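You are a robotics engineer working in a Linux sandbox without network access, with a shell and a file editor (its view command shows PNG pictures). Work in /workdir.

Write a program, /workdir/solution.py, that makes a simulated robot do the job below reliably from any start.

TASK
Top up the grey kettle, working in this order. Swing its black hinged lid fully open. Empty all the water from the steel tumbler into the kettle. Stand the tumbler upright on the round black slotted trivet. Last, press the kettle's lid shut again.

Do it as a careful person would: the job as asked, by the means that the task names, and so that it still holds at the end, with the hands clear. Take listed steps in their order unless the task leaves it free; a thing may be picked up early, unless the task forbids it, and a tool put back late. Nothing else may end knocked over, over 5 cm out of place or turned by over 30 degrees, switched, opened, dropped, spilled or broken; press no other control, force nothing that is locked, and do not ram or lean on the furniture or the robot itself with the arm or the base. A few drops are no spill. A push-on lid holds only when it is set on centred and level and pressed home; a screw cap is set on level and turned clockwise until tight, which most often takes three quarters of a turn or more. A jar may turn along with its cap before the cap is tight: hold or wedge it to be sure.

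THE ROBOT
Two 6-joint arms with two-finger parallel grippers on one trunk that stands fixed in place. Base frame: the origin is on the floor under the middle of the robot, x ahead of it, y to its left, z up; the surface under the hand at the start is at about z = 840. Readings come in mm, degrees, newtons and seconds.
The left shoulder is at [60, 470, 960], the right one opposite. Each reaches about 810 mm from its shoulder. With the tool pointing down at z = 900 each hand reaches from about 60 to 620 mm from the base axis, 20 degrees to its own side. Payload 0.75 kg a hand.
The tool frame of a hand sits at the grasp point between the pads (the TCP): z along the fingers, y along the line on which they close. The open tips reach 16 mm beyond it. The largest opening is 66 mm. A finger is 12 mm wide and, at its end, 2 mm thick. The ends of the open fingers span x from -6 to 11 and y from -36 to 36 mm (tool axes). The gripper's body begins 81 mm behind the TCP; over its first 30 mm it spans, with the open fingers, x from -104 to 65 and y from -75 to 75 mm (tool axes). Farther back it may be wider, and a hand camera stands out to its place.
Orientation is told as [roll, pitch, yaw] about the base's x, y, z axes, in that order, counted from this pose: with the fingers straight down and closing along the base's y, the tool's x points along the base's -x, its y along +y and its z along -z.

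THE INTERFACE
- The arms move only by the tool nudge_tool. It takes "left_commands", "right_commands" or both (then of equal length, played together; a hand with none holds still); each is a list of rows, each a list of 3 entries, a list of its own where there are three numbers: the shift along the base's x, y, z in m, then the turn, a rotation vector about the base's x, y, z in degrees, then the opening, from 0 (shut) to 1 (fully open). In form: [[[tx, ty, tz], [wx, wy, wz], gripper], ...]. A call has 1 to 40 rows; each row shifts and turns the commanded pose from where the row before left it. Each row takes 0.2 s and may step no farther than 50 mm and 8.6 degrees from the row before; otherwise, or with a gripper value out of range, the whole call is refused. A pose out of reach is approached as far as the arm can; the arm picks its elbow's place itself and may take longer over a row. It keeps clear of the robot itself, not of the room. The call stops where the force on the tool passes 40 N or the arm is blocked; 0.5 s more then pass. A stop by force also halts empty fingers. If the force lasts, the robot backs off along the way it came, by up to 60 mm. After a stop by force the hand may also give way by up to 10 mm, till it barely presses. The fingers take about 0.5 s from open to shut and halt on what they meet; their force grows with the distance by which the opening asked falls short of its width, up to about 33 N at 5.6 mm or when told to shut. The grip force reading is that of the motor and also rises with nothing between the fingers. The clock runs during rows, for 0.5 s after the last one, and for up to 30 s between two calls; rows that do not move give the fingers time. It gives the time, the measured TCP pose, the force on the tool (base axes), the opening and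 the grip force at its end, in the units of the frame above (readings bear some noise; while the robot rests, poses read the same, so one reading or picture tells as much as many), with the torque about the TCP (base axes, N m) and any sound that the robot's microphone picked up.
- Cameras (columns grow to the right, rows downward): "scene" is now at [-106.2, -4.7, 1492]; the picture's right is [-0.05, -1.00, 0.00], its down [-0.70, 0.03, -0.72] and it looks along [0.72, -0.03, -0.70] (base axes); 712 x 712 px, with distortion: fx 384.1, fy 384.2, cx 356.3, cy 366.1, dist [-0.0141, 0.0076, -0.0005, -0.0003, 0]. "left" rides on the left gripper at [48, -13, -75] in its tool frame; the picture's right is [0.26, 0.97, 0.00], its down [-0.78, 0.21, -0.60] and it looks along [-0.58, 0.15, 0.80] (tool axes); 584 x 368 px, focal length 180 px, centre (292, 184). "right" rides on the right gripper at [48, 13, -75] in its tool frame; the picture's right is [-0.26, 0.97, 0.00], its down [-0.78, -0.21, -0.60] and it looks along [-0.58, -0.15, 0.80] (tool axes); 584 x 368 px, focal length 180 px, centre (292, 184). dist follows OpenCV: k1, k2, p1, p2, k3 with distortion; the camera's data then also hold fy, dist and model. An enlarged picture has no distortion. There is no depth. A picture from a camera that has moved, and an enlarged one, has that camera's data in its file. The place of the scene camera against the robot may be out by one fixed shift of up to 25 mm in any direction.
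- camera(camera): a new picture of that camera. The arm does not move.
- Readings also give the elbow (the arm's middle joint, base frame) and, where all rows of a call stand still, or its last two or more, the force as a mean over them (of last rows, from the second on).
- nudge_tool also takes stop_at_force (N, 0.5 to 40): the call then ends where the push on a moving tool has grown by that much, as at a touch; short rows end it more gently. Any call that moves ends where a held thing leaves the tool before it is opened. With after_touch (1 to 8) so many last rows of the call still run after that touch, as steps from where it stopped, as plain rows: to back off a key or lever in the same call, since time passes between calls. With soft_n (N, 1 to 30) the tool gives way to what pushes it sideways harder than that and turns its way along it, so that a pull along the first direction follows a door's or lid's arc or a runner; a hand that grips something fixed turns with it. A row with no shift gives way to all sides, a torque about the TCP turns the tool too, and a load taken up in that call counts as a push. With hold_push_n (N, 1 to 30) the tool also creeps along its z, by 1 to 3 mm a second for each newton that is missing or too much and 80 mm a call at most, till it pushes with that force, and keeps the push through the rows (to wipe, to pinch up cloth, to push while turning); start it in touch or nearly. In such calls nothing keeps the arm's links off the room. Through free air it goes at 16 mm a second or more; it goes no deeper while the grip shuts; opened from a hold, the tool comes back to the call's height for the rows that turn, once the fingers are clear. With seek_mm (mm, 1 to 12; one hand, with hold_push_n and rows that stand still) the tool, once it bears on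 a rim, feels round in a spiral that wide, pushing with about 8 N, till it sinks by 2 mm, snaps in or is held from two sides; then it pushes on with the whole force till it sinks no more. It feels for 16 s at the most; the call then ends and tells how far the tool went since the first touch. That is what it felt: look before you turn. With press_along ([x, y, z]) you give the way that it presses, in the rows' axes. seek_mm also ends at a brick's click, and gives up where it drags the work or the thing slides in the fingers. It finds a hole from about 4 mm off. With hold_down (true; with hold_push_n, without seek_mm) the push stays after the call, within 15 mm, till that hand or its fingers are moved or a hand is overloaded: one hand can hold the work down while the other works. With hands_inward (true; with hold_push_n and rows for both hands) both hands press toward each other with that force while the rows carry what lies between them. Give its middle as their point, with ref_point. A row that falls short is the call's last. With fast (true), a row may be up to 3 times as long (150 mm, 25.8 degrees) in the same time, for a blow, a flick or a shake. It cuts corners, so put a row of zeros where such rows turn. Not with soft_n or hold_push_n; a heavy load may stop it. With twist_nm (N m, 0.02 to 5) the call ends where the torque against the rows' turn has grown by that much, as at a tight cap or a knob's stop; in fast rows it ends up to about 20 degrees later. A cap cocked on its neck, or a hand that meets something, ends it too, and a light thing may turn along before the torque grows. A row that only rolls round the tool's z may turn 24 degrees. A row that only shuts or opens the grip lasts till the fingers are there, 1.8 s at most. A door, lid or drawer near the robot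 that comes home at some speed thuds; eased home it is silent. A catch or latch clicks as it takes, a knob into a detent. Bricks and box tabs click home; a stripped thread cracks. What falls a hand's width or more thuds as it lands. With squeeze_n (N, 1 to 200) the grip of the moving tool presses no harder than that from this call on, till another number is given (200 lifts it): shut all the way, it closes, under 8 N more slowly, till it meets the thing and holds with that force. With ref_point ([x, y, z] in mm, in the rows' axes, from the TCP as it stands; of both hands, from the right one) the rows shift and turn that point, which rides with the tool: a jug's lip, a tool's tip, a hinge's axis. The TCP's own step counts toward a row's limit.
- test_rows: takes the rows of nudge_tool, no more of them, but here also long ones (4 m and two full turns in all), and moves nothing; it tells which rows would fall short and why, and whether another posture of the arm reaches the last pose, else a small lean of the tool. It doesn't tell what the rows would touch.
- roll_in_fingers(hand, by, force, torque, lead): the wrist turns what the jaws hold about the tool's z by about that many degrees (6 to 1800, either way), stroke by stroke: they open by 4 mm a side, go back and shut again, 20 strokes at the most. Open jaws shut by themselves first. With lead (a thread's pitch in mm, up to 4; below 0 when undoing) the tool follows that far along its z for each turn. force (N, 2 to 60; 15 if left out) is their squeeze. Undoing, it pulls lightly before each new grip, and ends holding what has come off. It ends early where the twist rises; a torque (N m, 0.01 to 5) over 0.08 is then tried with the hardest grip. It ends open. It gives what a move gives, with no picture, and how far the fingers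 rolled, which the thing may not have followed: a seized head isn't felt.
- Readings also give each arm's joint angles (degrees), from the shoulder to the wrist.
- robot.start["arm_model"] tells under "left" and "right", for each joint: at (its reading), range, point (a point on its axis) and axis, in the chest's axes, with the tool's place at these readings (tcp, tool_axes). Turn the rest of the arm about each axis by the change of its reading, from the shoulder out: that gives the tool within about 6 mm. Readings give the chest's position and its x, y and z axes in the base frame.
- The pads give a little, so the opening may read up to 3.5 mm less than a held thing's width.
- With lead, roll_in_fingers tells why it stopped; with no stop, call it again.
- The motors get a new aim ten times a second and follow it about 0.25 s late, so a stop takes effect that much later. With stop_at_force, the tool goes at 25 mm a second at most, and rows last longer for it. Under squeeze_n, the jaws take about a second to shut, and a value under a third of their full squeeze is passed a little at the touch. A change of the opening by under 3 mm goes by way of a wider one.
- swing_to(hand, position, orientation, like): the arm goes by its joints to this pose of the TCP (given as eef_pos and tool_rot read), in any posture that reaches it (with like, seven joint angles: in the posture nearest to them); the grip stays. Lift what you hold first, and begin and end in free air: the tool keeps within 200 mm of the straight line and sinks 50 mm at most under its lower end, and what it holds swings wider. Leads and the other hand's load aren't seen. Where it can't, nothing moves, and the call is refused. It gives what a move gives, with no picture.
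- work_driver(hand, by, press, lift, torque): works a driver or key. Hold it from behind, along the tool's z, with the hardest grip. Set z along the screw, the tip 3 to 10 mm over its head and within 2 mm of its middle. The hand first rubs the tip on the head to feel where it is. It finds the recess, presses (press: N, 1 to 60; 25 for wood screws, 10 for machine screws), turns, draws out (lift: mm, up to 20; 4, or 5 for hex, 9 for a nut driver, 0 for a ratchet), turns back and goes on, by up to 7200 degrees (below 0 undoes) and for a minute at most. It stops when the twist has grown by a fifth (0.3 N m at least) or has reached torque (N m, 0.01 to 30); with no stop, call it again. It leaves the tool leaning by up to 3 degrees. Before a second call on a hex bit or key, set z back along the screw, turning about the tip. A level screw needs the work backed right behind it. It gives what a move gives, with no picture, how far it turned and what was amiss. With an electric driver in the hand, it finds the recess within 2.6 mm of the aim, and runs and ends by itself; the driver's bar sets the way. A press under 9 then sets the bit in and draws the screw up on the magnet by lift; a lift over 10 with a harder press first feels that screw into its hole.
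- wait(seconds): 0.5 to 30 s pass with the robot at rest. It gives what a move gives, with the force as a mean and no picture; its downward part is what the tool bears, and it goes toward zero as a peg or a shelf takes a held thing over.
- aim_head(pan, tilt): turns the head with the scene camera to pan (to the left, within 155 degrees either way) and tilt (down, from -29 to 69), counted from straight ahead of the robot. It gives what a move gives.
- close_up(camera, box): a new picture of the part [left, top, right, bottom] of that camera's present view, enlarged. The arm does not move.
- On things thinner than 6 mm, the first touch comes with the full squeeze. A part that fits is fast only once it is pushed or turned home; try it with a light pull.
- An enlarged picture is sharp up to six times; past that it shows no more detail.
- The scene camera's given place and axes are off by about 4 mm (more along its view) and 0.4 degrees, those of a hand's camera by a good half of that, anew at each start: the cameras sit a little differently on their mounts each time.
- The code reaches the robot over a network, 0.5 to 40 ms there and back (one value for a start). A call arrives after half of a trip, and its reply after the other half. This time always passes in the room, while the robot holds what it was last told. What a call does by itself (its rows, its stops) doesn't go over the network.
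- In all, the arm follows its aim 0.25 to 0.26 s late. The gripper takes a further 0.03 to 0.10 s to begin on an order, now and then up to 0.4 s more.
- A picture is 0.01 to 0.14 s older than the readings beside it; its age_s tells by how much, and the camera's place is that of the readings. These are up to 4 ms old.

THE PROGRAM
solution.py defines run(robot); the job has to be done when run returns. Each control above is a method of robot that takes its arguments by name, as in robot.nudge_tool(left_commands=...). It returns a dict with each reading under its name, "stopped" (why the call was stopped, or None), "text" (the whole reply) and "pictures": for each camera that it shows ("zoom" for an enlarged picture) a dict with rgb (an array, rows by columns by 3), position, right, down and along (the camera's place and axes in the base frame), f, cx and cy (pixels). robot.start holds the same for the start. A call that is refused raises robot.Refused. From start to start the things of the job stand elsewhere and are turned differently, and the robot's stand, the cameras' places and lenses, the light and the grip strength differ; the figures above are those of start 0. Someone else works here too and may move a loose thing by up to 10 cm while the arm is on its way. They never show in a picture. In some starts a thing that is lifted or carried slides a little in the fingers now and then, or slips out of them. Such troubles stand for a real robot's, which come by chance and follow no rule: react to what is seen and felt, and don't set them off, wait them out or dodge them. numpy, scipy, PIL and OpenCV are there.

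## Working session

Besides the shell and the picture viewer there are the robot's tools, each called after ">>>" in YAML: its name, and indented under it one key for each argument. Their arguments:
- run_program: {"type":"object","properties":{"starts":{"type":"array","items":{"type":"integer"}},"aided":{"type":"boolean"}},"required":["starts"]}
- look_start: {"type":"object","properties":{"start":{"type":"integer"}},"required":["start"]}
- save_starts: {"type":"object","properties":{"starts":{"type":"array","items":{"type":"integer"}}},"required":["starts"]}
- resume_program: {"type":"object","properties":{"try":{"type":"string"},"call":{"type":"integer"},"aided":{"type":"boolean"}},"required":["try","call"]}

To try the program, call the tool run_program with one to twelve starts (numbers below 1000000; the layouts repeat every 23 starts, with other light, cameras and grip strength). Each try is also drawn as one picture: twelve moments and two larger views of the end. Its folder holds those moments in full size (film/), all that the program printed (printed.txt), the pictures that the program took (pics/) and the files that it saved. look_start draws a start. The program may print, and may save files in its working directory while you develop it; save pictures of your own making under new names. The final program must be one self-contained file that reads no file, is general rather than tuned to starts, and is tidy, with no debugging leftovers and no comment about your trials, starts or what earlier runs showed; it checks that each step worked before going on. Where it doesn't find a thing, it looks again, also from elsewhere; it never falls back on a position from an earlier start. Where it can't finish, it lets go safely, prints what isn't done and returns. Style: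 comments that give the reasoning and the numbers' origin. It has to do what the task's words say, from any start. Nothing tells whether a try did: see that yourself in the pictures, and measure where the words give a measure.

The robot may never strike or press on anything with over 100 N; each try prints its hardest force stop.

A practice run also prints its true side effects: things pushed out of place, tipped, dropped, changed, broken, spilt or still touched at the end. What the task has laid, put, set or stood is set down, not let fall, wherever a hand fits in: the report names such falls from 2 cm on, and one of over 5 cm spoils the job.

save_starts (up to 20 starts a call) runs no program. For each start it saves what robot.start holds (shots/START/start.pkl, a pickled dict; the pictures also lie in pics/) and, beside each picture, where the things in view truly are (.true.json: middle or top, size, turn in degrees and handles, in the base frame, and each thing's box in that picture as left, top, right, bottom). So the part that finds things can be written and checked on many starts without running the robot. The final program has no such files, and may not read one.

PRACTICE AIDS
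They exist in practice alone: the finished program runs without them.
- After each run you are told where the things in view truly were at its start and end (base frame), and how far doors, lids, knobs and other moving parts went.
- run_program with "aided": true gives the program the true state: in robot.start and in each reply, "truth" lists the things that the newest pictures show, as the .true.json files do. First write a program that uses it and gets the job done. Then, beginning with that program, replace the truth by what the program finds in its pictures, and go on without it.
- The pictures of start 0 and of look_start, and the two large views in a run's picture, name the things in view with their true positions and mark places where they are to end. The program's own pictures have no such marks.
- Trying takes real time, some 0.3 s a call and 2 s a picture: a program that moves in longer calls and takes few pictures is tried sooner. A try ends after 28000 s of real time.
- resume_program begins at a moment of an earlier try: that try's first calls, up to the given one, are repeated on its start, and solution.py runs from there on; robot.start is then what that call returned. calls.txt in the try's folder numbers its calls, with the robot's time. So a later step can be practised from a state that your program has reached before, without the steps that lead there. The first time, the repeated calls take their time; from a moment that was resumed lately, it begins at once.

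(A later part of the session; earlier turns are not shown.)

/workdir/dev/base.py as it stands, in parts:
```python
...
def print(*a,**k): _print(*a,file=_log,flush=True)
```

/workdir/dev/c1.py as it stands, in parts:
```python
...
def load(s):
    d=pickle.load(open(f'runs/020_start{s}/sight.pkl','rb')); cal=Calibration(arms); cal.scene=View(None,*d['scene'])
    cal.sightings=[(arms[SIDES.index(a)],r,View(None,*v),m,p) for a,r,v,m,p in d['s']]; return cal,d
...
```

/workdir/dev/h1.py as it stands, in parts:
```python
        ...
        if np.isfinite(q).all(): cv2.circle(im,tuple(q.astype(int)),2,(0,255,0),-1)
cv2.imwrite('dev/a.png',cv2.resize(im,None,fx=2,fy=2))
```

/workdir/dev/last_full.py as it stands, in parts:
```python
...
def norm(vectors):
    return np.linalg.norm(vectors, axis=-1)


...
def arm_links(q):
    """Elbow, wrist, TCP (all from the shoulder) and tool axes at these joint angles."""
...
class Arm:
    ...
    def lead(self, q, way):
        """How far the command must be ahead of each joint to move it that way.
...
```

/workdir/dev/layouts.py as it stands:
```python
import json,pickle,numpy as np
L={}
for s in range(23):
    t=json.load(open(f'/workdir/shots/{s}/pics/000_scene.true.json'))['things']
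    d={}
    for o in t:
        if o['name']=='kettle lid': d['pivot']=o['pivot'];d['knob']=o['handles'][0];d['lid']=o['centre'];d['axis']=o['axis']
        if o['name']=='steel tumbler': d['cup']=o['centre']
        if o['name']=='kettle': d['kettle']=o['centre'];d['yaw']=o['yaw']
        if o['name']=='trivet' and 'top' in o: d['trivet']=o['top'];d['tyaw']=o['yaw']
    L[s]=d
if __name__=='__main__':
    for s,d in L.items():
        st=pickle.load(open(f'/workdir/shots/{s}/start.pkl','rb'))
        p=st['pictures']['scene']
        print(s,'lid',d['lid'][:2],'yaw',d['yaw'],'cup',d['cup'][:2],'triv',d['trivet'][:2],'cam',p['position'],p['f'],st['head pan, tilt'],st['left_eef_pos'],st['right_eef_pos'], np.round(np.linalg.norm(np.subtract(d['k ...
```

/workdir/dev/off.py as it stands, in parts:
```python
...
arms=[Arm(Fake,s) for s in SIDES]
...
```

>>> run_program:
  starts: [29,36,37,38,39,40,41,42,43,44,45,54]
  aided: true

```text
start 29: the program ran to its end; ended at 363 s after 273 calls; force stops 0; side effects: none; picture: runs/025_start29/film.png
truly, at the start (base frame, mm): kettle lid middle [469.0, 104.0, 1039.0], turned to -0.0 degrees (shut 0.0, open 82.0); steel tumbler middle [265.0, -1.0, 888.0], turned -171.0 degrees; kettle middle [485.0, 81.0, 938.0], turned -55.0 degrees; trivet top [361.0, -229.0, 858.0], turned 78.0 degrees; trivet middle [361.0, -229.0, 849.0], turned 78.0 degrees; water bowl middle [620.0, 400.0, 872.0], turned -90.0 degrees
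truly, at the end (base frame, mm): kettle lid middle [470.0, 105.0, 1039.0], turned to -0.0 degrees (shut 0.0, open 82.0); steel tumbler middle [365.0, -227.0, 906.0], turned -93.0 degrees; kettle middle [485.0, 81.0, 938.0], turned -56.0 degrees; trivet top [361.0, -229.0, 858.0], turned 78.0 degrees; trivet middle [361.0, -229.0, 849.0], turned 78.0 degrees; water bowl middle [620.0, 400.0, 872.0], turned -90.0 degrees
truly, parts that move: kettle lid turns from 0 (shut) to 82 (open) degrees: -0 at the start, -0 to 82 on the way, -0 at the end; kettle switch turns from 0 (shut) to 14 (open) degrees: -0 at the start, -0 to -0 on the way, 0 at the end; top drawer slides from 0 (shut) to 465 (open) mm: 0 at the start, 0 to 0 on the way, 0 at the end; right burner knob turns from 0 (shut) to 170 (open) degrees: 0 at the start, 0 to 0 on the way, 0 at the end; gas cock turns from 0 (shut) to 90 (open) degrees: -0 at the start, -0 to -0 on the way, -0 at the end; second drawer slides from 0 (shut) to 465 (open) mm: 0 at the start, 0 to 0 on the way, 0 at the end
Done.

start 36: the program ran to its end; ended at 308 s after 222 calls; force stops 0; side effects: none; picture: runs/025_start36/film.png
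truly, at the start (base frame, mm): kettle lid middle [633.0, 183.0, 1039.0], turned to -0.0 degrees (shut 0.0, open 82.0); steel tumbler middle [436.0, 110.0, 888.0], turned 45.0 degrees; kettle middle [656.0, 199.0, 938.0], turned 37.0 degrees; trivet top [378.0, -134.0, 858.0], turned 113.0 degrees; water bowl middle [620.0, 500.0, 872.0], turned -90.0 degrees
truly, at the end (base frame, mm): kettle lid middle [633.0, 183.0, 1039.0], turned to -0.0 degrees (shut 0.0, open 82.0); steel tumbler middle [385.0, -134.0, 906.0], turned 21.0 degrees; kettle middle [656.0, 199.0, 938.0], turned 37.0 degrees; trivet top [378.0, -134.0, 858.0], turned 113.0 degrees; water bowl middle [620.0, 500.0, 872.0], turned -90.0 degrees
truly, parts that move: kettle lid turns from 0 (shut) to 82 (open) degrees: -0 at the start, -0 to 82 on the way, -0 at the end; top drawer slides from 0 (shut) to 465 (open) mm: 0 at the start, 0 to 0 on the way, 0 at the end; kettle switch turns from 0 (shut) to 14 (open) degrees: -0 at the start, -0 to -0 on the way, 0 at the end; second drawer slides from 0 (shut) to 465 (open) mm: 0 at the start, 0 to 0 on the way, 0 at the end
Done.

start 37: the program ran to its end; ended at 319 s after 225 calls; force stops 0; side effects: none; picture: runs/025_start37/film.png
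truly, at the start (base frame, mm): kettle lid middle [617.0, 210.0, 1039.0], turned to -0.0 degrees (shut 0.0, open 82.0); steel tumbler middle [347.0, 83.0, 888.0], turned 30.0 degrees; kettle middle [602.0, 233.0, 938.0], turned 123.0 degrees; trivet top [352.0, -138.0, 858.0], turned 99.0 degrees; water bowl middle [620.0, 500.0, 872.0], turned -90.0 degrees
truly, at the end (base frame, mm): kettle lid middle [617.0, 210.0, 1039.0], turned to -0.0 degrees (shut 0.0, open 82.0); steel tumbler middle [349.0, -139.0, 906.0], turned 19.0 degrees; kettle middle [602.0, 233.0, 938.0], turned 123.0 degrees; trivet top [352.0, -138.0, 858.0], turned 99.0 degrees; water bowl middle [620.0, 500.0, 872.0], turned -90.0 degrees
truly, parts that move: kettle lid turns from 0 (shut) to 82 (open) degrees: -0 at the start, -0 to 82 on the way, -0 at the end; kettle switch turns from 0 (shut) to 14 (open) degrees: -0 at the start, -0 to -0 on the way, 0 at the end; top drawer slides from 0 (shut) to 465 (open) mm: 0 at the start, 0 to 0 on the way, 0 at the end; second drawer slides from 0 (shut) to 465 (open) mm: 0 at the start, 0 to 0 on the way, 0 at the end
Done.

start 38: the program ran to its end; ended at 321 s after 238 calls; force stops 0; side effects: none; picture: runs/025_start38/film.png
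truly, at the start (base frame, mm): kettle lid middle [446.0, 59.0, 1039.0], turned to -0.0 degrees (shut 0.0, open 82.0); steel tumbler middle [362.0, -110.0, 888.0], turned -26.0 degrees; kettle middle [449.0, 87.0, 938.0], turned 85.0 degrees; trivet top [399.0, -296.0, 858.0], turned 83.0 degrees; trivet middle [399.0, -296.0, 849.0], turned 83.0 degrees; small steel bowl middle [580.0, 600.0, 858.0], turned -90.0 degrees; water bowl middle [620.0, 350.0, 872.0], turned -90.0 degrees
truly, at the end (base frame, mm): kettle lid middle [446.0, 59.0, 1039.0], turned to -0.0 degrees (shut 0.0, open 82.0); steel tumbler middle [400.0, -295.0, 906.0], turned -1.0 degrees; kettle middle [449.0, 87.0, 938.0], turned 84.0 degrees; trivet top [399.0, -296.0, 858.0], turned 83.0 degrees; trivet middle [399.0, -296.0, 849.0], turned 83.0 degrees; small steel bowl middle [580.0, 600.0, 858.0], turned -90.0 degrees; water bowl middle [620.0, 350.0, 872.0], turned -90.0 degrees
truly, parts that move: kettle lid turns from 0 (shut) to 82 (open) degrees: -0 at the start, -0 to 82 on the way, -0 at the end; top drawer slides from 0 (shut) to 465 (open) mm: 0 at the start, 0 to 0 on the way, 0 at the end; kettle switch turns from 0 (shut) to 14 (open) degrees: -0 at the start, -0 to -0 on the way, 0 at the end; right burner knob turns from 0 (shut) to 170 (open) degrees: 0 at the start, 0 to 0 on the way, 0 at the end; gas cock turns from 0 (shut) to 90 (open) degrees: -0 at the start, -0 to -0 on the way, -0 at the end; second drawer slides from 0 (shut) to 465 (open) mm: 0 at the start, 0 to 0 on the way, 0 at the end
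Done.

start 39: the program ran to its end; ended at 311 s after 227 calls; force stops 0; side effects: none; picture: runs/025_start39/film.png
truly, at the start (base frame, mm): kettle lid middle [395.0, 38.0, 1039.0], turned to -0.0 degrees (shut 0.0, open 82.0); steel tumbler middle [283.0, -161.0, 888.0], turned 150.0 degrees; kettle middle [390.0, 66.0, 938.0], turned 101.0 degrees; trivet top [340.0, -361.0, 858.0], turned -103.0 degrees; trivet middle [340.0, -361.0, 849.0], turned -103.0 degrees; small steel bowl middle [580.0, 550.0, 858.0], turned -90.0 degrees
truly, at the end (base frame, mm): kettle lid middle [395.0, 39.0, 1039.0], turned to -0.0 degrees (shut 0.0, open 82.0); steel tumbler middle [343.0, -362.0, 906.0], turned -160.0 degrees; kettle middle [390.0, 66.0, 938.0], turned 102.0 degrees; trivet top [340.0, -361.0, 858.0], turned -103.0 degrees; trivet middle [340.0, -361.0, 849.0], turned -103.0 degrees; small steel bowl middle [580.0, 550.0, 858.0], turned -90.0 degrees
truly, parts that move: kettle lid turns from 0 (shut) to 82 (open) degrees: -0 at the start, -0 to 82 on the way, -0 at the end; kettle switch turns from 0 (shut) to 14 (open) degrees: -0 at the start, -0 to -0 on the way, 0 at the end; top drawer slides from 0 (shut) to 465 (open) mm: 0 at the start, 0 to 0 on the way, 0 at the end; right burner knob turns from 0 (shut) to 170 (open) degrees: 0 at the start, 0 to 0 on the way, 0 at the end; gas cock turns from 0 (shut) to 90 (open) degrees: -0 at the start, -0 to -0 on the way, -0 at the end; second drawer slides from 0 (shut) to 465 (open) mm: 0 at the start, 0 to 0 on the way, 0 at the end
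Done.

start 40: the program ran to its end; ended at 304 s after 216 calls; force stops 0; side effects: none; picture: runs/025_start40/film.png
truly, at the start (base frame, mm): kettle lid middle [357.0, 87.0, 1039.0], turned to -0.0 degrees (shut 0.0, open 82.0); steel tumbler middle [282.0, -185.0, 888.0], turned -103.0 degrees; kettle middle [380.0, 102.0, 938.0], turned 34.0 degrees; trivet top [460.0, -180.0, 858.0], turned -90.0 degrees; water bowl middle [620.0, 400.0, 872.0], turned -90.0 degrees; trivet middle [460.0, -180.0, 849.0], turned -90.0 degrees
truly, at the end (base frame, mm): kettle lid middle [356.0, 88.0, 1039.0], turned to -0.0 degrees (shut 0.0, open 82.0); steel tumbler middle [461.0, -179.0, 906.0], turned -83.0 degrees; kettle middle [380.0, 103.0, 938.0], turned 34.0 degrees; trivet top [460.0, -180.0, 858.0], turned -90.0 degrees; water bowl middle [620.0, 400.0, 872.0], turned -90.0 degrees; small steel bowl middle [580.0, 650.0, 858.0], turned -90.0 degrees
truly, parts that move: kettle lid turns from 0 (shut) to 82 (open) degrees: -0 at the start, -0 to 82 on the way, -0 at the end; kettle switch turns from 0 (shut) to 14 (open) degrees: -0 at the start, -0 to -0 on the way, 0 at the end; top drawer slides from 0 (shut) to 465 (open) mm: 0 at the start, 0 to 0 on the way, 0 at the end; right burner knob turns from 0 (shut) to 170 (open) degrees: 0 at the start, 0 to 0 on the way, 0 at the end; gas cock turns from 0 (shut) to 90 (open) degrees: -0 at the start, -0 to -0 on the way, -0 at the end; left steelware cupboard door turns from 0 (shut) to 108 (open) degrees: 0 at the start, 0 to 0 on the way, 0 at the end
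Done.

start 41: the program ran to its end; ended at 422 s after 306 calls; force stops 0; side effects: none; picture: runs/025_start41/film.png
truly, at the start (base frame, mm): kettle lid middle [574.0, 35.0, 1039.0], turned to -0.0 degrees (shut 0.0, open 82.0); steel tumbler middle [287.0, -67.0, 888.0], turned -156.0 degrees; kettle middle [546.0, 38.0, 938.0], turned 174.0 degrees; trivet top [460.0, -180.0, 858.0], turned -90.0 degrees; water bowl middle [620.0, 400.0, 872.0], turned -90.0 degrees; trivet middle [460.0, -180.0, 849.0], turned -90.0 degrees; small steel bowl middle [580.0, 650.0, 858.0], turned -90.0 degrees
truly, at the end (base frame, mm): kettle lid middle [575.0, 36.0, 1039.0], turned to -0.0 degrees (shut 0.0, open 82.0); steel tumbler middle [461.0, -182.0, 906.0], turned -173.0 degrees; kettle middle [548.0, 41.0, 938.0], turned 170.0 degrees; trivet top [460.0, -180.0, 858.0], turned -90.0 degrees; water bowl middle [620.0, 400.0, 872.0], turned -90.0 degrees; small steel bowl middle [580.0, 650.0, 858.0], turned -90.0 degrees; trivet middle [460.0, -180.0, 849.0], turned -90.0 degrees
truly, parts that move: kettle lid turns from 0 (shut) to 82 (open) degrees: -0 at the start, -0 to 82 on the way, -0 at the end; kettle switch turns from 0 (shut) to 14 (open) degrees: -0 at the start, -0 to -0 on the way, 0 at the end; top drawer slides from 0 (shut) to 465 (open) mm: 0 at the start, 0 to 0 on the way, 0 at the end; right burner knob turns from 0 (shut) to 170 (open) degrees: 0 at the start, 0 to 0 on the way, 0 at the end; gas cock turns from 0 (shut) to 90 (open) degrees: -0 at the start, -0 to -0 on the way, -0 at the end; second drawer slides from 0 (shut) to 465 (open) mm: 0 at the start, 0 to 0 on the way, 0 at the end
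Setback: the left arm did not get there (stopped in row 24 (left hand): the held thing left the tool; the commanded pose is now the measured one)
Setback: the tumbler is not where it was
Done.

start 42: the program ran to its end; ended at 309 s after 224 calls; force stops 0; side effects: none; picture: runs/025_start42/film.png
truly, at the start (base frame, mm): kettle lid middle [436.0, 74.0, 1039.0], turned to -0.0 degrees (shut 0.0, open 82.0); steel tumbler middle [265.0, -168.0, 888.0], turned -104.0 degrees; kettle middle [449.0, 49.0, 938.0], turned -62.0 degrees; trivet top [365.0, -329.0, 858.0], turned 84.0 degrees; trivet middle [365.0, -329.0, 849.0], turned 84.0 degrees; small steel bowl middle [580.0, 550.0, 858.0], turned -90.0 degrees
truly, at the end (base frame, mm): kettle lid middle [435.0, 74.0, 1039.0], turned to -0.0 degrees (shut 0.0, open 82.0); steel tumbler middle [365.0, -326.0, 906.0], turned -148.0 degrees; kettle middle [448.0, 49.0, 938.0], turned -62.0 degrees; trivet top [365.0, -329.0, 858.0], turned 84.0 degrees; trivet middle [365.0, -329.0, 849.0], turned 84.0 degrees; small steel bowl middle [580.0, 550.0, 858.0], turned -90.0 degrees
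truly, parts that move: kettle lid turns from 0 (shut) to 82 (open) degrees: -0 at the start, -0 to 82 on the way, -0 at the end; kettle switch turns from 0 (shut) to 14 (open) degrees: -0 at the start, -0 to -0 on the way, 0 at the end; top drawer slides from 0 (shut) to 465 (open) mm: 0 at the start, 0 to 0 on the way, 0 at the end; right burner knob turns from 0 (shut) to 170 (open) degrees: 0 at the start, 0 to 0 on the way, 0 at the end; gas cock turns from 0 (shut) to 90 (open) degrees: -0 at the start, -0 to -0 on the way, -0 at the end
Done.

start 43: the program ran to its end; ended at 308 s after 223 calls; force stops 0; side effects: none; picture: runs/025_start43/film.png
truly, at the start (base frame, mm): kettle lid middle [446.0, 91.0, 1039.0], turned to -0.0 degrees (shut 0.0, open 82.0); steel tumbler middle [287.0, -81.0, 888.0], turned -180.0 degrees; kettle middle [470.0, 106.0, 938.0], turned 32.0 degrees; trivet top [420.0, -232.0, 858.0], turned 2.0 degrees; trivet middle [420.0, -232.0, 849.0], turned 2.0 degrees; water bowl middle [620.0, 400.0, 872.0], turned -90.0 degrees
truly, at the end (base frame, mm): kettle lid middle [446.0, 91.0, 1039.0], turned to -0.0 degrees (shut 0.0, open 82.0); steel tumbler middle [419.0, -230.0, 906.0], turned 147.0 degrees; kettle middle [470.0, 106.0, 938.0], turned 32.0 degrees; trivet top [420.0, -232.0, 858.0], turned 2.0 degrees; trivet middle [420.0, -232.0, 849.0], turned 2.0 degrees; water bowl middle [620.0, 400.0, 872.0], turned -90.0 degrees; small steel bowl middle [580.0, 650.0, 858.0], turned -90.0 degrees
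truly, parts that move: kettle lid turns from 0 (shut) to 82 (open) degrees: -0 at the start, -0 to 82 on the way, -0 at the end; kettle switch turns from 0 (shut) to 14 (open) degrees: -0 at the start, -0 to -0 on the way, 0 at the end; top drawer slides from 0 (shut) to 465 (open) mm: 0 at the start, 0 to 0 on the way, 0 at the end; right burner knob turns from 0 (shut) to 170 (open) degrees: 0 at the start, 0 to 0 on the way, 0 at the end; gas cock turns from 0 (shut) to 90 (open) degrees: -0 at the start, -0 to -0 on the way, -0 at the end
Done.

start 44: the program ran to its end; ended at 305 s after 221 calls; force stops 0; side effects: none; picture: runs/025_start44/film.png
truly, at the start (base frame, mm): kettle lid middle [508.0, 48.0, 1039.0], turned to -0.0 degrees (shut 0.0, open 82.0); steel tumbler middle [304.0, -95.0, 888.0], turned -32.0 degrees; kettle middle [534.0, 37.0, 938.0], turned -23.0 degrees; trivet top [460.0, -280.0, 858.0], turned -90.0 degrees; trivet middle [460.0, -280.0, 849.0], turned -90.0 degrees; small steel bowl middle [580.0, 550.0, 858.0], turned -90.0 degrees
truly, at the end (base frame, mm): kettle lid middle [508.0, 47.0, 1039.0], turned to -0.0 degrees (shut 0.0, open 82.0); steel tumbler middle [455.0, -279.0, 906.0], turned -75.0 degrees; kettle middle [534.0, 36.0, 938.0], turned -23.0 degrees; trivet top [460.0, -280.0, 858.0], turned -90.0 degrees; trivet middle [460.0, -280.0, 849.0], turned -90.0 degrees; small steel bowl middle [580.0, 550.0, 858.0], turned -90.0 degrees
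truly, parts that move: kettle lid turns from 0 (shut) to 82 (open) degrees: -0 at the start, -0 to 82 on the way, -0 at the end; kettle switch turns from 0 (shut) to 14 (open) degrees: -0 at the start, -0 to -0 on the way, 0 at the end; top drawer slides from 0 (shut) to 465 (open) mm: 0 at the start, 0 to 0 on the way, 0 at the end; right burner knob turns from 0 (shut) to 170 (open) degrees: 0 at the start, 0 to 0 on the way, 0 at the end; gas cock turns from 0 (shut) to 90 (open) degrees: -0 at the start, -0 to -0 on the way, -0 at the end; second drawer slides from 0 (shut) to 465 (open) mm: 0 at the start, 0 to 0 on the way, 0 at the end
Done.

start 45: the program ran to its end; ended at 312 s after 223 calls; force stops 0; side effects: none; picture: runs/025_start45/film.png
truly, at the start (base frame, mm): kettle lid middle [533.0, 91.0, 1039.0], turned to -0.0 degrees (shut 0.0, open 82.0); steel tumbler middle [334.0, 7.0, 888.0], turned -91.0 degrees; kettle middle [559.0, 100.0, 938.0], turned 20.0 degrees; trivet top [496.0, -202.0, 858.0], turned 34.0 degrees
truly, at the end (base frame, mm): kettle lid middle [533.0, 91.0, 1039.0], turned to -0.0 degrees (shut 0.0, open 82.0); steel tumbler middle [500.0, -203.0, 906.0], turned -126.0 degrees; kettle middle [560.0, 100.0, 938.0], turned 21.0 degrees; trivet top [496.0, -202.0, 858.0], turned 34.0 degrees
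truly, parts that move: kettle lid turns from 0 (shut) to 82 (open) degrees: -0 at the start, -0 to 81.8 on the way, -0 at the end; kettle switch turns from 0 (shut) to 14 (open) degrees: -0 at the start, -0 to -0 on the way, 0 at the end; top drawer slides from 0 (shut) to 465 (open) mm: 0 at the start, 0 to 0 on the way, 0 at the end; second drawer slides from 0 (shut) to 465 (open) mm: 0 at the start, 0 to 0 on the way, 0 at the end
Done.

start 54: the program ran to its end; ended at 419 s after 341 calls; force stops 0; side effects: none; picture: runs/025_start54/film.png
truly, at the start (base frame, mm): kettle lid middle [595.0, 121.0, 1039.0], turned to -0.0 degrees (shut 0.0, open 82.0); steel tumbler middle [345.0, 17.0, 888.0], turned 46.0 degrees; kettle middle [571.0, 136.0, 938.0], turned 149.0 degrees; trivet top [420.0, -226.0, 858.0], turned -179.0 degrees; trivet middle [420.0, -226.0, 849.0], turned -179.0 degrees
truly, at the end (base frame, mm): kettle lid middle [595.0, 121.0, 1039.0], turned to -0.0 degrees (shut 0.0, open 82.0); steel tumbler middle [415.0, -224.0, 906.0], turned 11.0 degrees; kettle middle [571.0, 136.0, 938.0], turned 149.0 degrees; trivet top [420.0, -226.0, 858.0], turned -179.0 degrees; trivet middle [420.0, -226.0, 849.0], turned -179.0 degrees
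truly, parts that move: kettle lid turns from 0 (shut) to 82 (open) degrees: -0 at the start, -0 to 82 on the way, -0 at the end; kettle switch turns from 0 (shut) to 14 (open) degrees: -0 at the start, -0 to -0 on the way, 0 at the end; top drawer slides from 0 (shut) to 465 (open) mm: 0 at the start, 0 to 0 on the way, 0 at the end; right burner knob turns from 0 (shut) to 170 (open) degrees: 0 at the start, 0 to 0 on the way, 0 at the end; second drawer slides from 0 (shut) to 465 (open) mm: 0 at the start, 0 to 0 on the way, 0 at the end
Setback: the left arm did not get there (stopped in row 5 (left hand): the held thing left the tool; the commanded pose is now the measured one)
Done.
```

```bash
cd /workdir; for s in 41 54; do echo == $s; grep -v '^      grain\|errors' runs/025_start$s/log.txt | sed -n '/swing_by/,/> empty_t/p;/> pick_up/,/hold/p' | cut -c1-230 | head -60; done; grep -h "gauge\|errors" runs/025*/log.txt | cut -c1-40 | paste - -
```

```text
== 41
> swing_by_knob KnobPinch{'arm': 'left', 'turn': 120.0, 'lean': 70.0, 'swivel': 0.0, 'cost': 2.9} False call 110 t 126.3
      q Kettle [585.   32.8 840. ] 0.64 
      q Kettle [583.9  30.5 842.5] 0.61 hand
  confirm 115 left kettle [583.9  30.5 842.5] h353.6 lid0.2 (err [ 6.7 -4.1  2.5] h-0.4 lid-0.0)
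    settle left calls 5 e 61 left [ 1.5 -1.  -4.3] 0.3 z [-1.2  0.2  4.9 -8.1 11.  -4.3] BAD
    settle left calls 0 e 57 left [-0.5  0.7 -0.4] 0.2 z [-0.4] 
   ! 124 nudge_tool stopped in row 24 (left hand): the held thing left the tool; the commanded pose is now the measured one click [-3.5, 1.9, -4.7] [-0.8, -0.1, -1.7]
<! swing_by_knob raised Setback('the left arm did not get there (stopped in row 24 (left hand): the held thing left the tool; the commanded pose is now the measured one)') call 126
      q Kettle [585.   32.8 840. ] 0.64 
      q Trivet [ 464.8 -182.   840. ] 0.56 
      q Tumbler [292.6 -67.7 840. ] 0.48 
  look 131 kettle [585.   32.8 840. ] h353.5 lid0.3 (err [ 7.8 -1.8  0. ] h-0.5 lid-0.0) trivet [ 464.8 -182.   840. ] (err [ 4.8 -2. ]) cup [292.6 -67.7 840. ] (err [ 5.6 -0.7  0.5] tilt 0) cpu 0.6
> swing_by_knob KnobPinch{'arm': 'left', 'turn': 120.0, 'lean': 70.0, 'swivel': 0.0, 'cost': 2.9} False call 131 t 160.9
      q Kettle [585.3  32.8 840. ] 0.64 
      q Kettle [584.2  30.6 842.6] 0.62 hand
  confirm 136 left kettle [584.2  30.6 842.6] h353.5 lid0.3 (err [ 7.  -4.   2.6] h-0.5 lid-0.0)
    settle left calls 5 e 61 left [ 1.1  1.5 -7.7] 0.9 z [ 0.4  4.8 -3.6  4.9  2.2 -7.7] BAD
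    settle left calls 5 e 57 left [ 0.4 -0.2 -3.9] 0.3 z [-0.8 -5.1  7.5 -6.6  7.8 -3.9] BAD
   ! moved 150 nudge_tool kettle [3. 1. 0.] yaw 174.0 172.0 nearest tcp 194 t 190.4
      q Kettle [588.1  32.4 840. ] 0.62 
      q Trivet [ 464.8 -182.   840. ] 0.56 
      q Tumbler [292.6 -67.7 840. ] 0.48 
  look 159 kettle [588.1  32.4 840. ] h351.3 lid79.4 (err [ 7.2 -2.   0. ] h-0.7 lid81.8) trivet [ 464.8 -182.   840. ] (err [ 4.8 -2. ]) cup [292.6 -67.7 840. ] (err [ 5.6 -0.7  0.5] tilt 0) cpu 0.6
> empty_tumbler call 159 t 201.9
> pick_up Stand{'arm': 'left', 'place': [292.6, -67.7, 840.0], 'heading': -66.4, 'cost': 0.0} call 159 t 201.9
      q Tumbler [292.6 -67.7 840. ] 0.5 
  confirm 164  cup [292.6 -67.7 840. ] (err [ 5.6 -0.7  0.5] tilt 0)
    settle left calls 1 e 121 left [-0.7 -0.7  0.2] 0.3 z [0.9 0.2] 
      q Tumbler [292.6 -67.7 840. ] 0.5 
      q Tumbler [290.  -69.2 841.5] 0.83 hand
  confirm 168 left cup [290.  -69.2 841.5] (err [ 3.  -2.2  2. ] tilt 0)
    settle left calls 3 e 114 left [ 1.   0.5 -0.2] 0.5 z [ 0.4  1.5  3.7 -0.2] 
      q Tumbler [290.9 -67.5 905. ] 0.48 
  hold 176 [ 7.8 30.  28.  -1.2] open 55.2 tilt 0.5 err [0.6 2.4 4.4] true tilt 1
> pick_up Stand{'arm': 'right', 'place': [308.4, 33.5, 840.0], 'heading': 64.0, 'cost': 0.0} call 211 t 294.4
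   ! moved 214 swing_to steel tumbler [ 66. -30.   0.] yaw -151.0 -151.0 nearest tcp 126 t 301.1
      q Tumbler [302.4  19.1 840. ] 0.05 
      q Tumbler [302.7  19.1 840. ] 0.05 
      q Tumbler [373.9   3.1 840. ] 0.49 
<! confirm raised Setback('the tumbler is not where it was') call 218
<! pick_up raised Setback('the tumbler is not where it was') call 218
<! fetch raised Setback('the tumbler is not where it was') call 218
      q Kettle [588.1  32.4 840. ] 0.62 
      q Trivet [ 464.8 -182.   840. ] 0.56 
      q Tumbler [374.2   3.1 840. ] 0.5 
  look 224 kettle [588.1  32.4 840. ] h351.3 lid79.4 (err [ 7.2 -2.   0. ] h-0.7 lid81.8) trivet [ 464.8 -182.   840. ] (err [ 4.8 -2. ]) cup [374.2   3.1 840. ] (err [ 6.2 -0.9  0.5] tilt 0) cpu 0.7
> fetch   call 224 t 306.6
> pick_up Stand{'arm': 'right', 'place': [374.2, 3.1, 840.0], 'heading': 56.6, 'cost': 0.0} call 224 t 306.6
      q Tumbler [374.2   3.1 840. ] 0.5 
  confirm 229  cup [374.2   3.1 840. ] (err [ 6.2 -0.9  0.5] tilt 0)
    settle right calls 2 e 125 left [-0.5  0.3 -0.1] 0.2 z [ 2.6  0.1 -0.1] 
      q Tumbler [374.2   3.1 840. ] 0.51 
      q Tumbler [374.9   1.9 840.3] 0.77 hand
  confirm 234 right cup [374.9   1.9 840.3] (err [ 6.9 -2.1  0.8] tilt 0)
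    settle right calls 3 e 118 left [ 0.9 -0.  -0.3] 0.2 z [ 0.4 -0.4  4.7 -0.3] 
      q Tumbler [375.7   2.7 900.8] 0.55 
  hold 242 [ 5.1 31.3 28.3  0.1] open 54.3 tilt 0.5 err [ 3.  -5.8  0.3] true tilt 1
> swing_by_knob KnobPinch{'arm': 'left', 'turn': 320.0, 'lean': -60.0, 'swivel': 20.0, 'cost': 2.4} True call 260 t 357.2
      q Kettle [588.1  32.4 840. ] 0.59 
      q Kettle [583.4  29.4 843.4] 0.41 hand
== 54
> swing_by_knob KnobPinch{'arm': 'left', 'turn': 210.0, 'lean': 60.0, 'swivel': -20.0, 'cost': 2.1} False call 126 t 132.3
      q Kettle [597.  119.1 840. ] 0.69 
      q Kettle [597.5 119.1 840. ] 0.64 hand
  confirm 131 left kettle [597.5 119.1 840. ] h328.7 lid0.2 (err [-0.2 -1.2  0. ] h-0.3 lid-0.0)
    settle left calls 5 e 63 left [-1.8  0.3  5.2] 0.5 z [ 0.6  0.1 -2.9  9.5 -4.2  5.2] BAD
    settle left calls 5 e 59 left [-0.8 -0.4  4.2] 0.3 z [-7.3  3.6 -3.5  5.6 -3.1  4.2] BAD
   ! 145 nudge_tool stopped in row 5 (left hand): the held thing left the tool; the commanded pose is now the measured one None [-14.0, 15.4, -4.9] [-2.4, 0.5, -1.8]
<! swing_by_knob raised Setback('the left arm did not get there (stopped in row 5 (left hand): the held thing left the tool; the commanded pose is now the measured one)') call 147
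      q Kettle [597.1 119.1 840. ] 0.59 
      q Trivet [ 416.7 -227.   840. ] 0.71 
      q Tumbler [342.5  16.4 840. ] 0.49 
  look 152 kettle [597.1 119.1 840. ] h328.8 lid0.2 (err [-0.6 -1.2  0. ] h-0.2 lid-0.0) trivet [ 416.7 -227.   840. ] (err [-3.3 -1. ]) cup [342.5  16.4 840. ] (err [-2.5 -0.6  0.5] tilt 0) cpu 0.5
> swing_by_knob KnobPinch{'arm': 'left', 'turn': 210.0, 'lean': 60.0, 'swivel': -20.0, 'cost': 2.1} False call 152 t 167.2
      q Kettle [597.1 119.1 840. ] 0.69 
      q Kettle [597.1 118.4 840. ] 0.65 hand
  confirm 157 left kettle [597.1 118.4 840. ] h328.8 lid0.2 (err [-0.6 -1.9  0. ] h-0.2 lid-0.0)
    settle left calls 5 e 62 left [ 0.5 -1.2  0.9] 0.1 z [-0.6  9.3 -6.4  6.1 -2.6  0.9] 
    settle left calls 5 e 59 left [0.  0.8 3.2] 0.2 z [-4.9  6.1 -6.3 11.5 -6.7  3.2] BAD
      q Kettle [596.8 119.1 840. ] 0.6 
      q Trivet [ 416.7 -227.   840. ] 0.71 
      q Tumbler [342.5  16.4 840. ] 0.49 
  look 181 kettle [596.8 119.1 840. ] h328.8 lid82.0 (err [-1.9 -1.2  0. ] h-0.2 lid82.0) trivet [ 416.7 -227.   840. ] (err [-3.3 -1. ]) cup [342.5  16.4 840. ] (err [-2.5 -0.6  0.5] tilt 0) cpu 0.7
> empty_tumbler call 181 t 207.8
> pick_up Stand{'arm': 'left', 'place': [342.5, 16.4, 840.0], 'heading': -58.1, 'cost': 0.0} call 181 t 207.8
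      q Tumbler [342.5  16.4 840. ] 0.51 
  confirm 186  cup [342.5  16.4 840. ] (err [-2.5 -0.6  0.5] tilt 0)
    settle left calls 2 e 132 left [1.  0.2 0.3] 0.5 z [2.2 0.4 0.3] 
      q Tumbler [342.5  16.4 840. ] 0.5 
      q Tumbler [343.2  15.4 840.4] 0.79 hand
  confirm 191 left cup [343.2  15.4 840.4] (err [-1.8 -1.6  0.9] tilt 0)
    settle left calls 0 e 125 left [0.3 0.1 0.6] 0.2 z [0.6] 
      q Tumbler [342.8  17.6 900.6] 0.54 
  hold 196 [ 8.8 34.  28.5  0. ] open 53.9 tilt 0.9 err [-0.7 -2.7  1.1] true tilt 1
> pick_up Stand{'arm': 'right', 'place': [414.8, 133.5, 840.0], 'heading': 59.6, 'cost': 0.0} call 229 t 294.4
      q Tumbler [414.8 133.5 840. ] 0.59 
  confirm 235  cup [414.8 133.5 840. ] (err [-2.2 -0.5  0.5] tilt 0)
    settle right calls 1 e 92 left [ 0.6 -0.6  0.5] 0.3 z [3.5 0.5] 
      q Tumbler [415.1 133.5 840. ] 0.59 
      q Tumbler [414.7 133.5 840. ] 0.7 hand
  confirm 239 right cup [414.7 133.5 840. ] (err [-2.3 -0.5  0.5] tilt 0)
    settle right calls 5 e 83 left [1.5 0.6 6.5] 0.7 z [-0.7  9.  -6.5  7.  -6.4  6.5] BAD
   ! off the path right q [59.6 50.  69.4  2.3 -1.7  0.9] meant [59.7 49.3 69.   2.5 -1.1  1.1] tcp error [  1.1  -2.9 -10.4] call 246
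   ! off the path right q [60.2 43.2 67.8 -1.3  5.5  5. ] meant [59.8 44.1 67.5 -1.6  5.6  5.2] tcp error [-4.9  2.2 10. ] call 248
      q Tumbler [413.4 139.7 912.8] 0.61 
  hold 249 [ 2.6 28.2 29.   1.2] open 53.8 tilt 1.8 err [ 0.5 -0.5 -2.8] true tilt 2
> swing_by_knob KnobPinch{'arm': 'left', 'turn': 30.0, 'lean': -60.0, 'swivel': 20.0, 'cost': 2.2} True call 278 t 348.1
   ! refused 281 swing_to it found no way there; nothing moved
   ! off the path left q [-25.7  -7.9  98.6 -23.4 -14.7  -4.5] meant [-25.3  -7.1  99.2 -21.9 -14.3  -5.8] tcp error [-5.4  1.4 13.6] call 282
   ! refused 283 swing_to it found no way there; nothing moved
      q Kettle [596.8 119.1 840. ] 0.61 
      q Kettle [596.5 119.5 839.6] 0.47 hand
  confirm 287 left kettle [596.8 119.1 840. ] h328.7 lid81.8 (err [-1.9 -1.2  0. ] h-0.3 lid81.9)
    settle left calls 5 e 109 left [-1.   1.   1.1] 0.2 z [-3.6  4.2 -2.3  2.4 -3.2  1.1] 
    settle left calls 5 e 106 left [0.2 1.5 3.3] 0.3 z [-2.   3.  -3.7  3.1 -0.9  3.3] BAD
   ! 301 nudge_tool None click [-12.3, 12.0, -1.0] [1.4, -0.3, 0.3]
      q Kettle [597.1 119.1 840. ] 0.59 
      q Trivet [ 416.7 -226.7  840. ] 0.73 
      q Tumbler [ 412.5 -224.5  858. ] 0.4 
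      q Tumbler [ 412.3 -224.6  858. ] 0.4 
      q Tumbler [ 367.  -178.5  858. ] 0.22 
   gauge -12.0	   errors [4.09, 2.44, -11.4, 0.04, -0.0
   gauge -16.0	   errors [-1.98, 0.01, -13.5, -0.27, -0
   gauge -16.0	   errors [-5.14, 1.26, -14.28, 0.32, -0
   gauge -20.0	   errors [-8.2, 2.18, -16.06, -0.06, 0.
   gauge -16.0	   errors [8.51, -0.84, -11.37, 0.33, 0.
   gauge -16.0	   errors [9.66, -2.16, -14.92, 0.37, 0.
   gauge -4.0	   errors [8.65, 7.51, -4.35, 0.36, -0.1
   gauge -12.0	   errors [-4.98, -0.07, -12.83, 0.09, -
   gauge -4.0	   errors [-6.45, 0.42, -9.2, 0.12, 0.01
   gauge -12.0	   errors [-0.14, -2.67, -14.53, -0.21, 
   gauge -4.0	   errors [-6.39, -1.83, -8.72, 0.44, -0
   gauge 0.0	   errors [1.96, -2.62, -16.46, -0.01, -
```

```bash
cd /workdir && grep -h settle runs/025*/log.txt | awk '{print $4}' | sort | uniq -c; grep BAD runs/025*/log.txt | cut -c6-200
```

```text
     30 0
     29 1
     13 2
      9 3
      3 4
     37 5
025_start29/log.txt:    settle right calls 5 e 63 left [-0.8 -0.6  3. ] 0.4 z [-0.   1.8 -1.6  3.6 -2.9  3. ] BAD
025_start36/log.txt:    settle left calls 5 e 68 left [-1.7  1.9  7. ] 0.5 z [-3.5  9.3 -7.1  5.2 -4.1  7. ] BAD
025_start36/log.txt:    settle left calls 5 e 68 left [-0.3  0.9  3. ] 0.4 z [ 4.1 -6.1  1.8 -1.8  3.   3. ] BAD
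025_start37/log.txt:    settle left calls 5 e 64 left [-0.   0.7  4.7] 0.7 z [ 0.5  4.5 -4.2  5.9 -7.1  4.7] BAD
025_start37/log.txt:    settle left calls 5 e 77 left [-0.5 -0.7  3.7] 0.2 z [-1.4  8.3 -6.8  5.1 -5.2  3.7] BAD
025_start38/log.txt:    settle left calls 5 e 72 left [-0.7  0.3  2.4] 0.1 z [-0.2  4.6 -2.1  1.1 -1.3  2.4] BAD
025_start38/log.txt:    settle left calls 5 e 72 left [-0.7 -0.6 -2.5] 0.4 z [-2.9  4.7 -3.9  2.9  2.1 -2.5] BAD
025_start38/log.txt:    settle right calls 5 e 70 left [-1.8 -0.3  7.4] 0.5 z [-3.2  6.7 -9.   6.7 -5.1  7.4] BAD
025_start39/log.txt:    settle left calls 5 e 73 left [-0.6 -1.9 -2.6] 0.2 z [ 0.3 -0.5  4.  -2.9  2.7 -2.6] BAD
025_start40/log.txt:    settle right calls 5 e 77 left [-0.2 -1.4  6.1] 0.7 z [-8.5  7.1 -5.4  5.5 -6.   6.1] BAD
025_start41/log.txt:    settle left calls 5 e 61 left [ 1.5 -1.  -4.3] 0.3 z [-1.2  0.2  4.9 -8.1 11.  -4.3] BAD
025_start41/log.txt:    settle left calls 5 e 61 left [ 1.1  1.5 -7.7] 0.9 z [ 0.4  4.8 -3.6  4.9  2.2 -7.7] BAD
025_start41/log.txt:    settle left calls 5 e 57 left [ 0.4 -0.2 -3.9] 0.3 z [-0.8 -5.1  7.5 -6.6  7.8 -3.9] BAD
025_start41/log.txt:    settle left calls 5 e 124 left [-0.5  0.6 -2.7] 0.2 z [ 0.  -0.5  1.7 -3.5  4.5 -2.7] BAD
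025_start41/log.txt:    settle left calls 5 e 101 left [-0.5  1.2  3.9] 0.4 z [-2.4  6.6 -1.7  3.7 -2.8  3.9] BAD
025_start41/log.txt:    settle left calls 5 e 59 left [ 1.4 -2.3 -5. ] 0.3 z [ 9.  -4.9  5.5 -8.6  6.6 -5. ] BAD
025_start42/log.txt:    settle right calls 5 e 55 left [ 1.4  0.  -5.9] 0.4 z [-0.2  4.8 -3.6  1.   5.5 -5.9] BAD
025_start42/log.txt:    settle right calls 5 e 80 left [-0.4  0.5 -5.5] 0.5 z [ 0.8  0.6  5.1 -2.6  3.2 -5.5] BAD
025_start43/log.txt:    settle left calls 5 e 70 left [-1.8  0.3  3.5] 0.6 z [ 3.3 -1.8  2.5 -3.4  0.6  3.5] BAD
025_start45/log.txt:    settle left calls 5 e 48 left [-3.5 -0.2  9.4] 1.3 z [ 0.4  6.9 -4.9  6.2 -6.   9.4] BAD
025_start54/log.txt:    settle left calls 5 e 63 left [-1.8  0.3  5.2] 0.5 z [ 0.6  0.1 -2.9  9.5 -4.2  5.2] BAD
025_start54/log.txt:    settle left calls 5 e 59 left [-0.8 -0.4  4.2] 0.3 z [-7.3  3.6 -3.5  5.6 -3.1  4.2] BAD
025_start54/log.txt:    settle left calls 5 e 59 left [0.  0.8 3.2] 0.2 z [-4.9  6.1 -6.3 11.5 -6.7  3.2] BAD
025_start54/log.txt:    settle right calls 5 e 83 left [1.5 0.6 6.5] 0.7 z [-0.7  9.  -6.5  7.  -6.4  6.5] BAD
025_start54/log.txt:    settle left calls 5 e 106 left [0.2 1.5 3.3] 0.3 z [-2.   3.  -3.7  3.1 -0.9  3.3] BAD
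025_start54/log.txt:    settle left calls 5 e 61 left [ 0.5 -0.4  5.1] 0.5 z [ 7.2 -7.4  7.6 -4.7 -2.1  5.1] BAD
```

```bash
cd /workdir && cat > dev/h3.py <<'E'
exec(open('/workdir/dev/off.py').read())
np.set_printoptions(precision=2)
M=pickle.load(open('runs/025_start54/moves.pkl','rb'))
a=arms[0]
for m in M:
    if 131<m['n']<147 or 239<m['n']<247:
        a.load=m['load']
        print(m['n'],'S' if m['settle'] else ' ','want',(m['aim']-m['q0'])[:3],'dc',(m['c']-m['c0'])[:3],'dq',(m['q']-m['q0'])[:3],'c-q',(m['c']-m['q'])[:3],'lead',a.lead(m['q'],m['w'])[:3],'bias',m['bias'][:3],m['steps'])
E
python3 dev/h3.py
```

```text
132   want [ 3.24  6.43 -6.48] dc [ 3.44  6.43 -6.49] dq [ 3.1  6.1 -5.8] c-q [ 0.2  -0.07 -1.37] lead [ 0.1  -0.15 -0.78] bias [-0.04 -0.24  0.09] 5
133 S want [ 0.13  0.29 -0.53] dc [ 0.13  0.29 -0.53] dq [ 0.2  0.4 -0.8] c-q [ 0.13 -0.18 -1.1 ] lead [ 0.1  -0.15 -0.78] bias [ 0.1   0.08 -0.59] 1
134 S want [-0.09 -0.05  0.06] dc [-0.29 -0.05  0.79] dq [0.  0.1 0.2] c-q [-0.16 -0.32 -0.51] lead [-0.1  -0.15 -0.05] bias [ 0.03 -0.03 -0.32] 1
135 S want [-0.11 -0.17 -0.1 ] dc [-0.11 -3.04 -0.84] dq [-0.2 -0.3 -1.3] c-q [-0.08 -3.06 -0.04] lead [-0.1  -3.02 -0.78] bias [-0.06 -0.17 -0.46] 1
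136 S want [0.06 0.13 0.97] dc [0.26 3.   1.71] dq [0.  0.4 1.5] c-q [ 0.19 -0.46  0.16] lead [ 0.1  -0.15 -0.05] bias [ 0.02 -0.04  0.74] 1
137 S want [ 0.08 -0.28 -0.13] dc [ 0.08 -3.15 -0.86] dq [ 0.  -0.9  0. ] c-q [ 0.27 -2.71 -0.69] lead [ 0.1  -3.01 -0.78] bias [ 0.09 -0.31  0.21] 1
138   want [ 1.13  3.04 -2.94] dc [ 1.13  5.89 -2.94] dq [ 1.2  3.4 -2.3] c-q [ 0.2  -0.21 -1.33] lead [ 0.1  -0.15 -0.78] bias [0.17 0.3  0.09] 6
139 S want [-0.08 -0.3  -0.49] dc [-0.28 -3.23 -0.49] dq [ 0.  -0.7 -0.7] c-q [-0.08 -2.74 -1.12] lead [-0.1  -3.07 -0.78] bias [ 0.1  -0.06 -0.55] 1
140 S want [-0.07  0.28  0.03] dc [-0.07  3.21  0.03] dq [ 0.   0.9 -0.4] c-q [-0.15 -0.43 -0.69] lead [-0.1  -0.15 -0.78] bias [ 0.02  0.33 -0.34] 1
141 S want [-0.05 -0.46  0.38] dc [-0.05 -3.39  1.12] dq [ 0.  -0.8  0. ] c-q [-0.2  -3.03  0.43] lead [-0.1  -3.08 -0.05] bias [-0.05 -0.28  0.09] 1
142 S want [-0.06  0.25  0.35] dc [-0.06  3.17  0.35] dq [-0.2  0.4  0.7] c-q [-0.06 -0.25  0.08] lead [-0.1  -0.15 -0.05] bias [-0.1   0.05  0.48] 1
143 S want [ 0.12 -0.13 -0.15] dc [ 0.32 -3.06 -0.89] dq [ 0.  -0.4 -0.4] c-q [ 0.27 -2.91 -0.41] lead [ 0.1  -3.08 -0.78] bias [ 0.04 -0.1   0.13] 1
144   want [0.12 0.27 0.25] dc [0. 0. 0.] dq [ 0.1 -0.3 -0.1] c-q [ 0.17 -2.61 -0.31] lead [ 0.1  -3.07 -0.78] bias [ 0.04 -0.1   0.13] 1
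145   want [ -0.25 -10.92  46.47] dc [-0.37 -2.75  6.89] dq [-0.2 -3.8  7. ] c-q [ 0.   -1.57 -0.42] lead [ 0.1  -0.15 -0.05] bias [0. 0. 0.] 24
146   want [0. 0. 0.] dc [0.1  1.42 0.37] dq [0.1 1.1 0.2] c-q [ 0.   -1.25 -0.25] lead [ 0.1  -0.15 -0.05] bias [0. 0. 0.] 1
240   want [ 0.23  4.35 -8.55] dc [ 0.43  4.35 -8.58] dq [ 0.4  4.5 -8.5] c-q [ 0.09 -0.5  -0.77] lead [ 0.1  -0.15 -0.7 ] bias [ 0.16 -0.2  -0.02] 6
241 S want [-0.11 -0.08 -0.01] dc [-0.31 -3.05 -0.01] dq [ 0.  -0.9  0. ] c-q [-0.23 -2.64 -0.78] lead [-0.1  -3.11 -0.71] bias [-0.01 -0.35 -0.07] 1
242 S want [-0.12  0.68 -0.06] dc [-0.12  3.64 -0.06] dq [-0.2  1.3 -0.1] c-q [-0.15 -0.3  -0.74] lead [-0.1  -0.15 -0.7 ] bias [-0.13  0.47 -0.08] 1
243 S want [ 0.01 -0.48  0.04] dc [ 0.01 -3.45  0.03] dq [ 0.  -1.1 -0.1] c-q [-0.14 -2.66 -0.61] lead [-0.1  -3.12 -0.71] bias [-0.05 -0.15 -0.04] 1
244 S want [0.04 0.47 0.11] dc [0.04 3.43 0.77] dq [0.  1.1 0.3] c-q [-0.1  -0.33 -0.14] lead [-0.1  -0.15 -0.05] bias [-0.04  0.46  0.1 ] 1
245 S want [ 0.04 -0.44 -0.12] dc [ 0.04 -3.41 -0.77] dq [ 0.  -1.  -0.4] c-q [-0.06 -2.74 -0.51] lead [-0.1  -3.12 -0.71] bias [ 0.   -0.18 -0.09] 1
246   want [  0.03   7.82 -14.52] dc [  0.03  10.78 -14.55] dq [ -0.1   8.5 -14.1] c-q [ 0.06 -0.45 -0.96] lead [-0.1  -0.15 -0.73] bias [0.04 0.38 0.2 ] 11
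```

```bash
cd /workdir && cat > dev/h4.py <<'E'
exec(open('/workdir/dev/off.py').read())
np.set_printoptions(precision=2)
def torques(q,load):
    elbow, wrist, tcp, _ = [norm(point[:2]) / 1000 for point in arm_links(q)]
    e = 9.81 * (1.25 * (wrist - elbow) + 0.4 * (tcp - wrist) + load * (tcp - elbow))
    return e + 9.81 * (2.1 + load) * elbow * np.sign(q[1] + 11.2), e
R=[]
for d in sorted(glob.glob('runs/025*')):
    for m in pickle.load(open(d+'/moves.pkl','rb')):
        ts,te=torques(m['q'],m['load'])
        R.append(dict(run=d[-2:],side=m['side'],settle=m['settle'],steps=m['steps'],off=m['c']-m['q'],dq=m['q']-m['q0'],w=m['w'],w0=m['w0'],t=[0,ts,te],load=m['load'],q=m['q']))
pickle.dump(R,open('dev/R.pkl','wb'))
W,H=500,400; im=np.full((2*H,3*W,3),255,np.uint8)
cols=[(255,0,0),(0,160,0),(0,0,255),(200,200,0),(200,0,200),(0,200,200),(0,0,0),(120,120,120),(255,128,0),(0,128,255),(128,0,255),(100,200,100)]
runs=sorted({r['run'] for r in R})
for row,j in enumerate((1,2)):
  for col,sel in enumerate((lambda r:r['settle'] and r['w'][j]!=r['w0'][j],lambda r:r['settle'] and r['w'][j]==r['w0'][j],lambda r:not r['settle'] and r['steps']>1)):
    X=lambda t:int(col*W+20+t/(12 if j==1 else 6)*(W-30)); Y=lambda o:int(row*H+80-o*(80 if j==1 else 150))
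    for o in np.arange(-4,1.1,.5):
        if 0<Y(o)-row*H<H: cv2.line(im,(X(0),Y(o)),(col*W+W-10,Y(o)),(220,220,220)); cv2.putText(im,str(o),(col*W,Y(o)),0,.35,(0,0,0))
    for t in range(0,13 if j==1 else 7,2): cv2.putText(im,str(t),(X(t),row*H+H-5),0,.35,(0,0,0))
    for r in R:
        if sel(r) and r['dq'][j]*r['w'][j]>0.15:
            cv2.circle(im,(X(r['t'][j]),Y(r['off'][j])),3,cols[runs.index(r['run'])],-1 if r['w'][j]>0 else 1)
cv2.imwrite('dev/a.png',im)
E
python3 dev/h4.py
```

```text
(no output)
```

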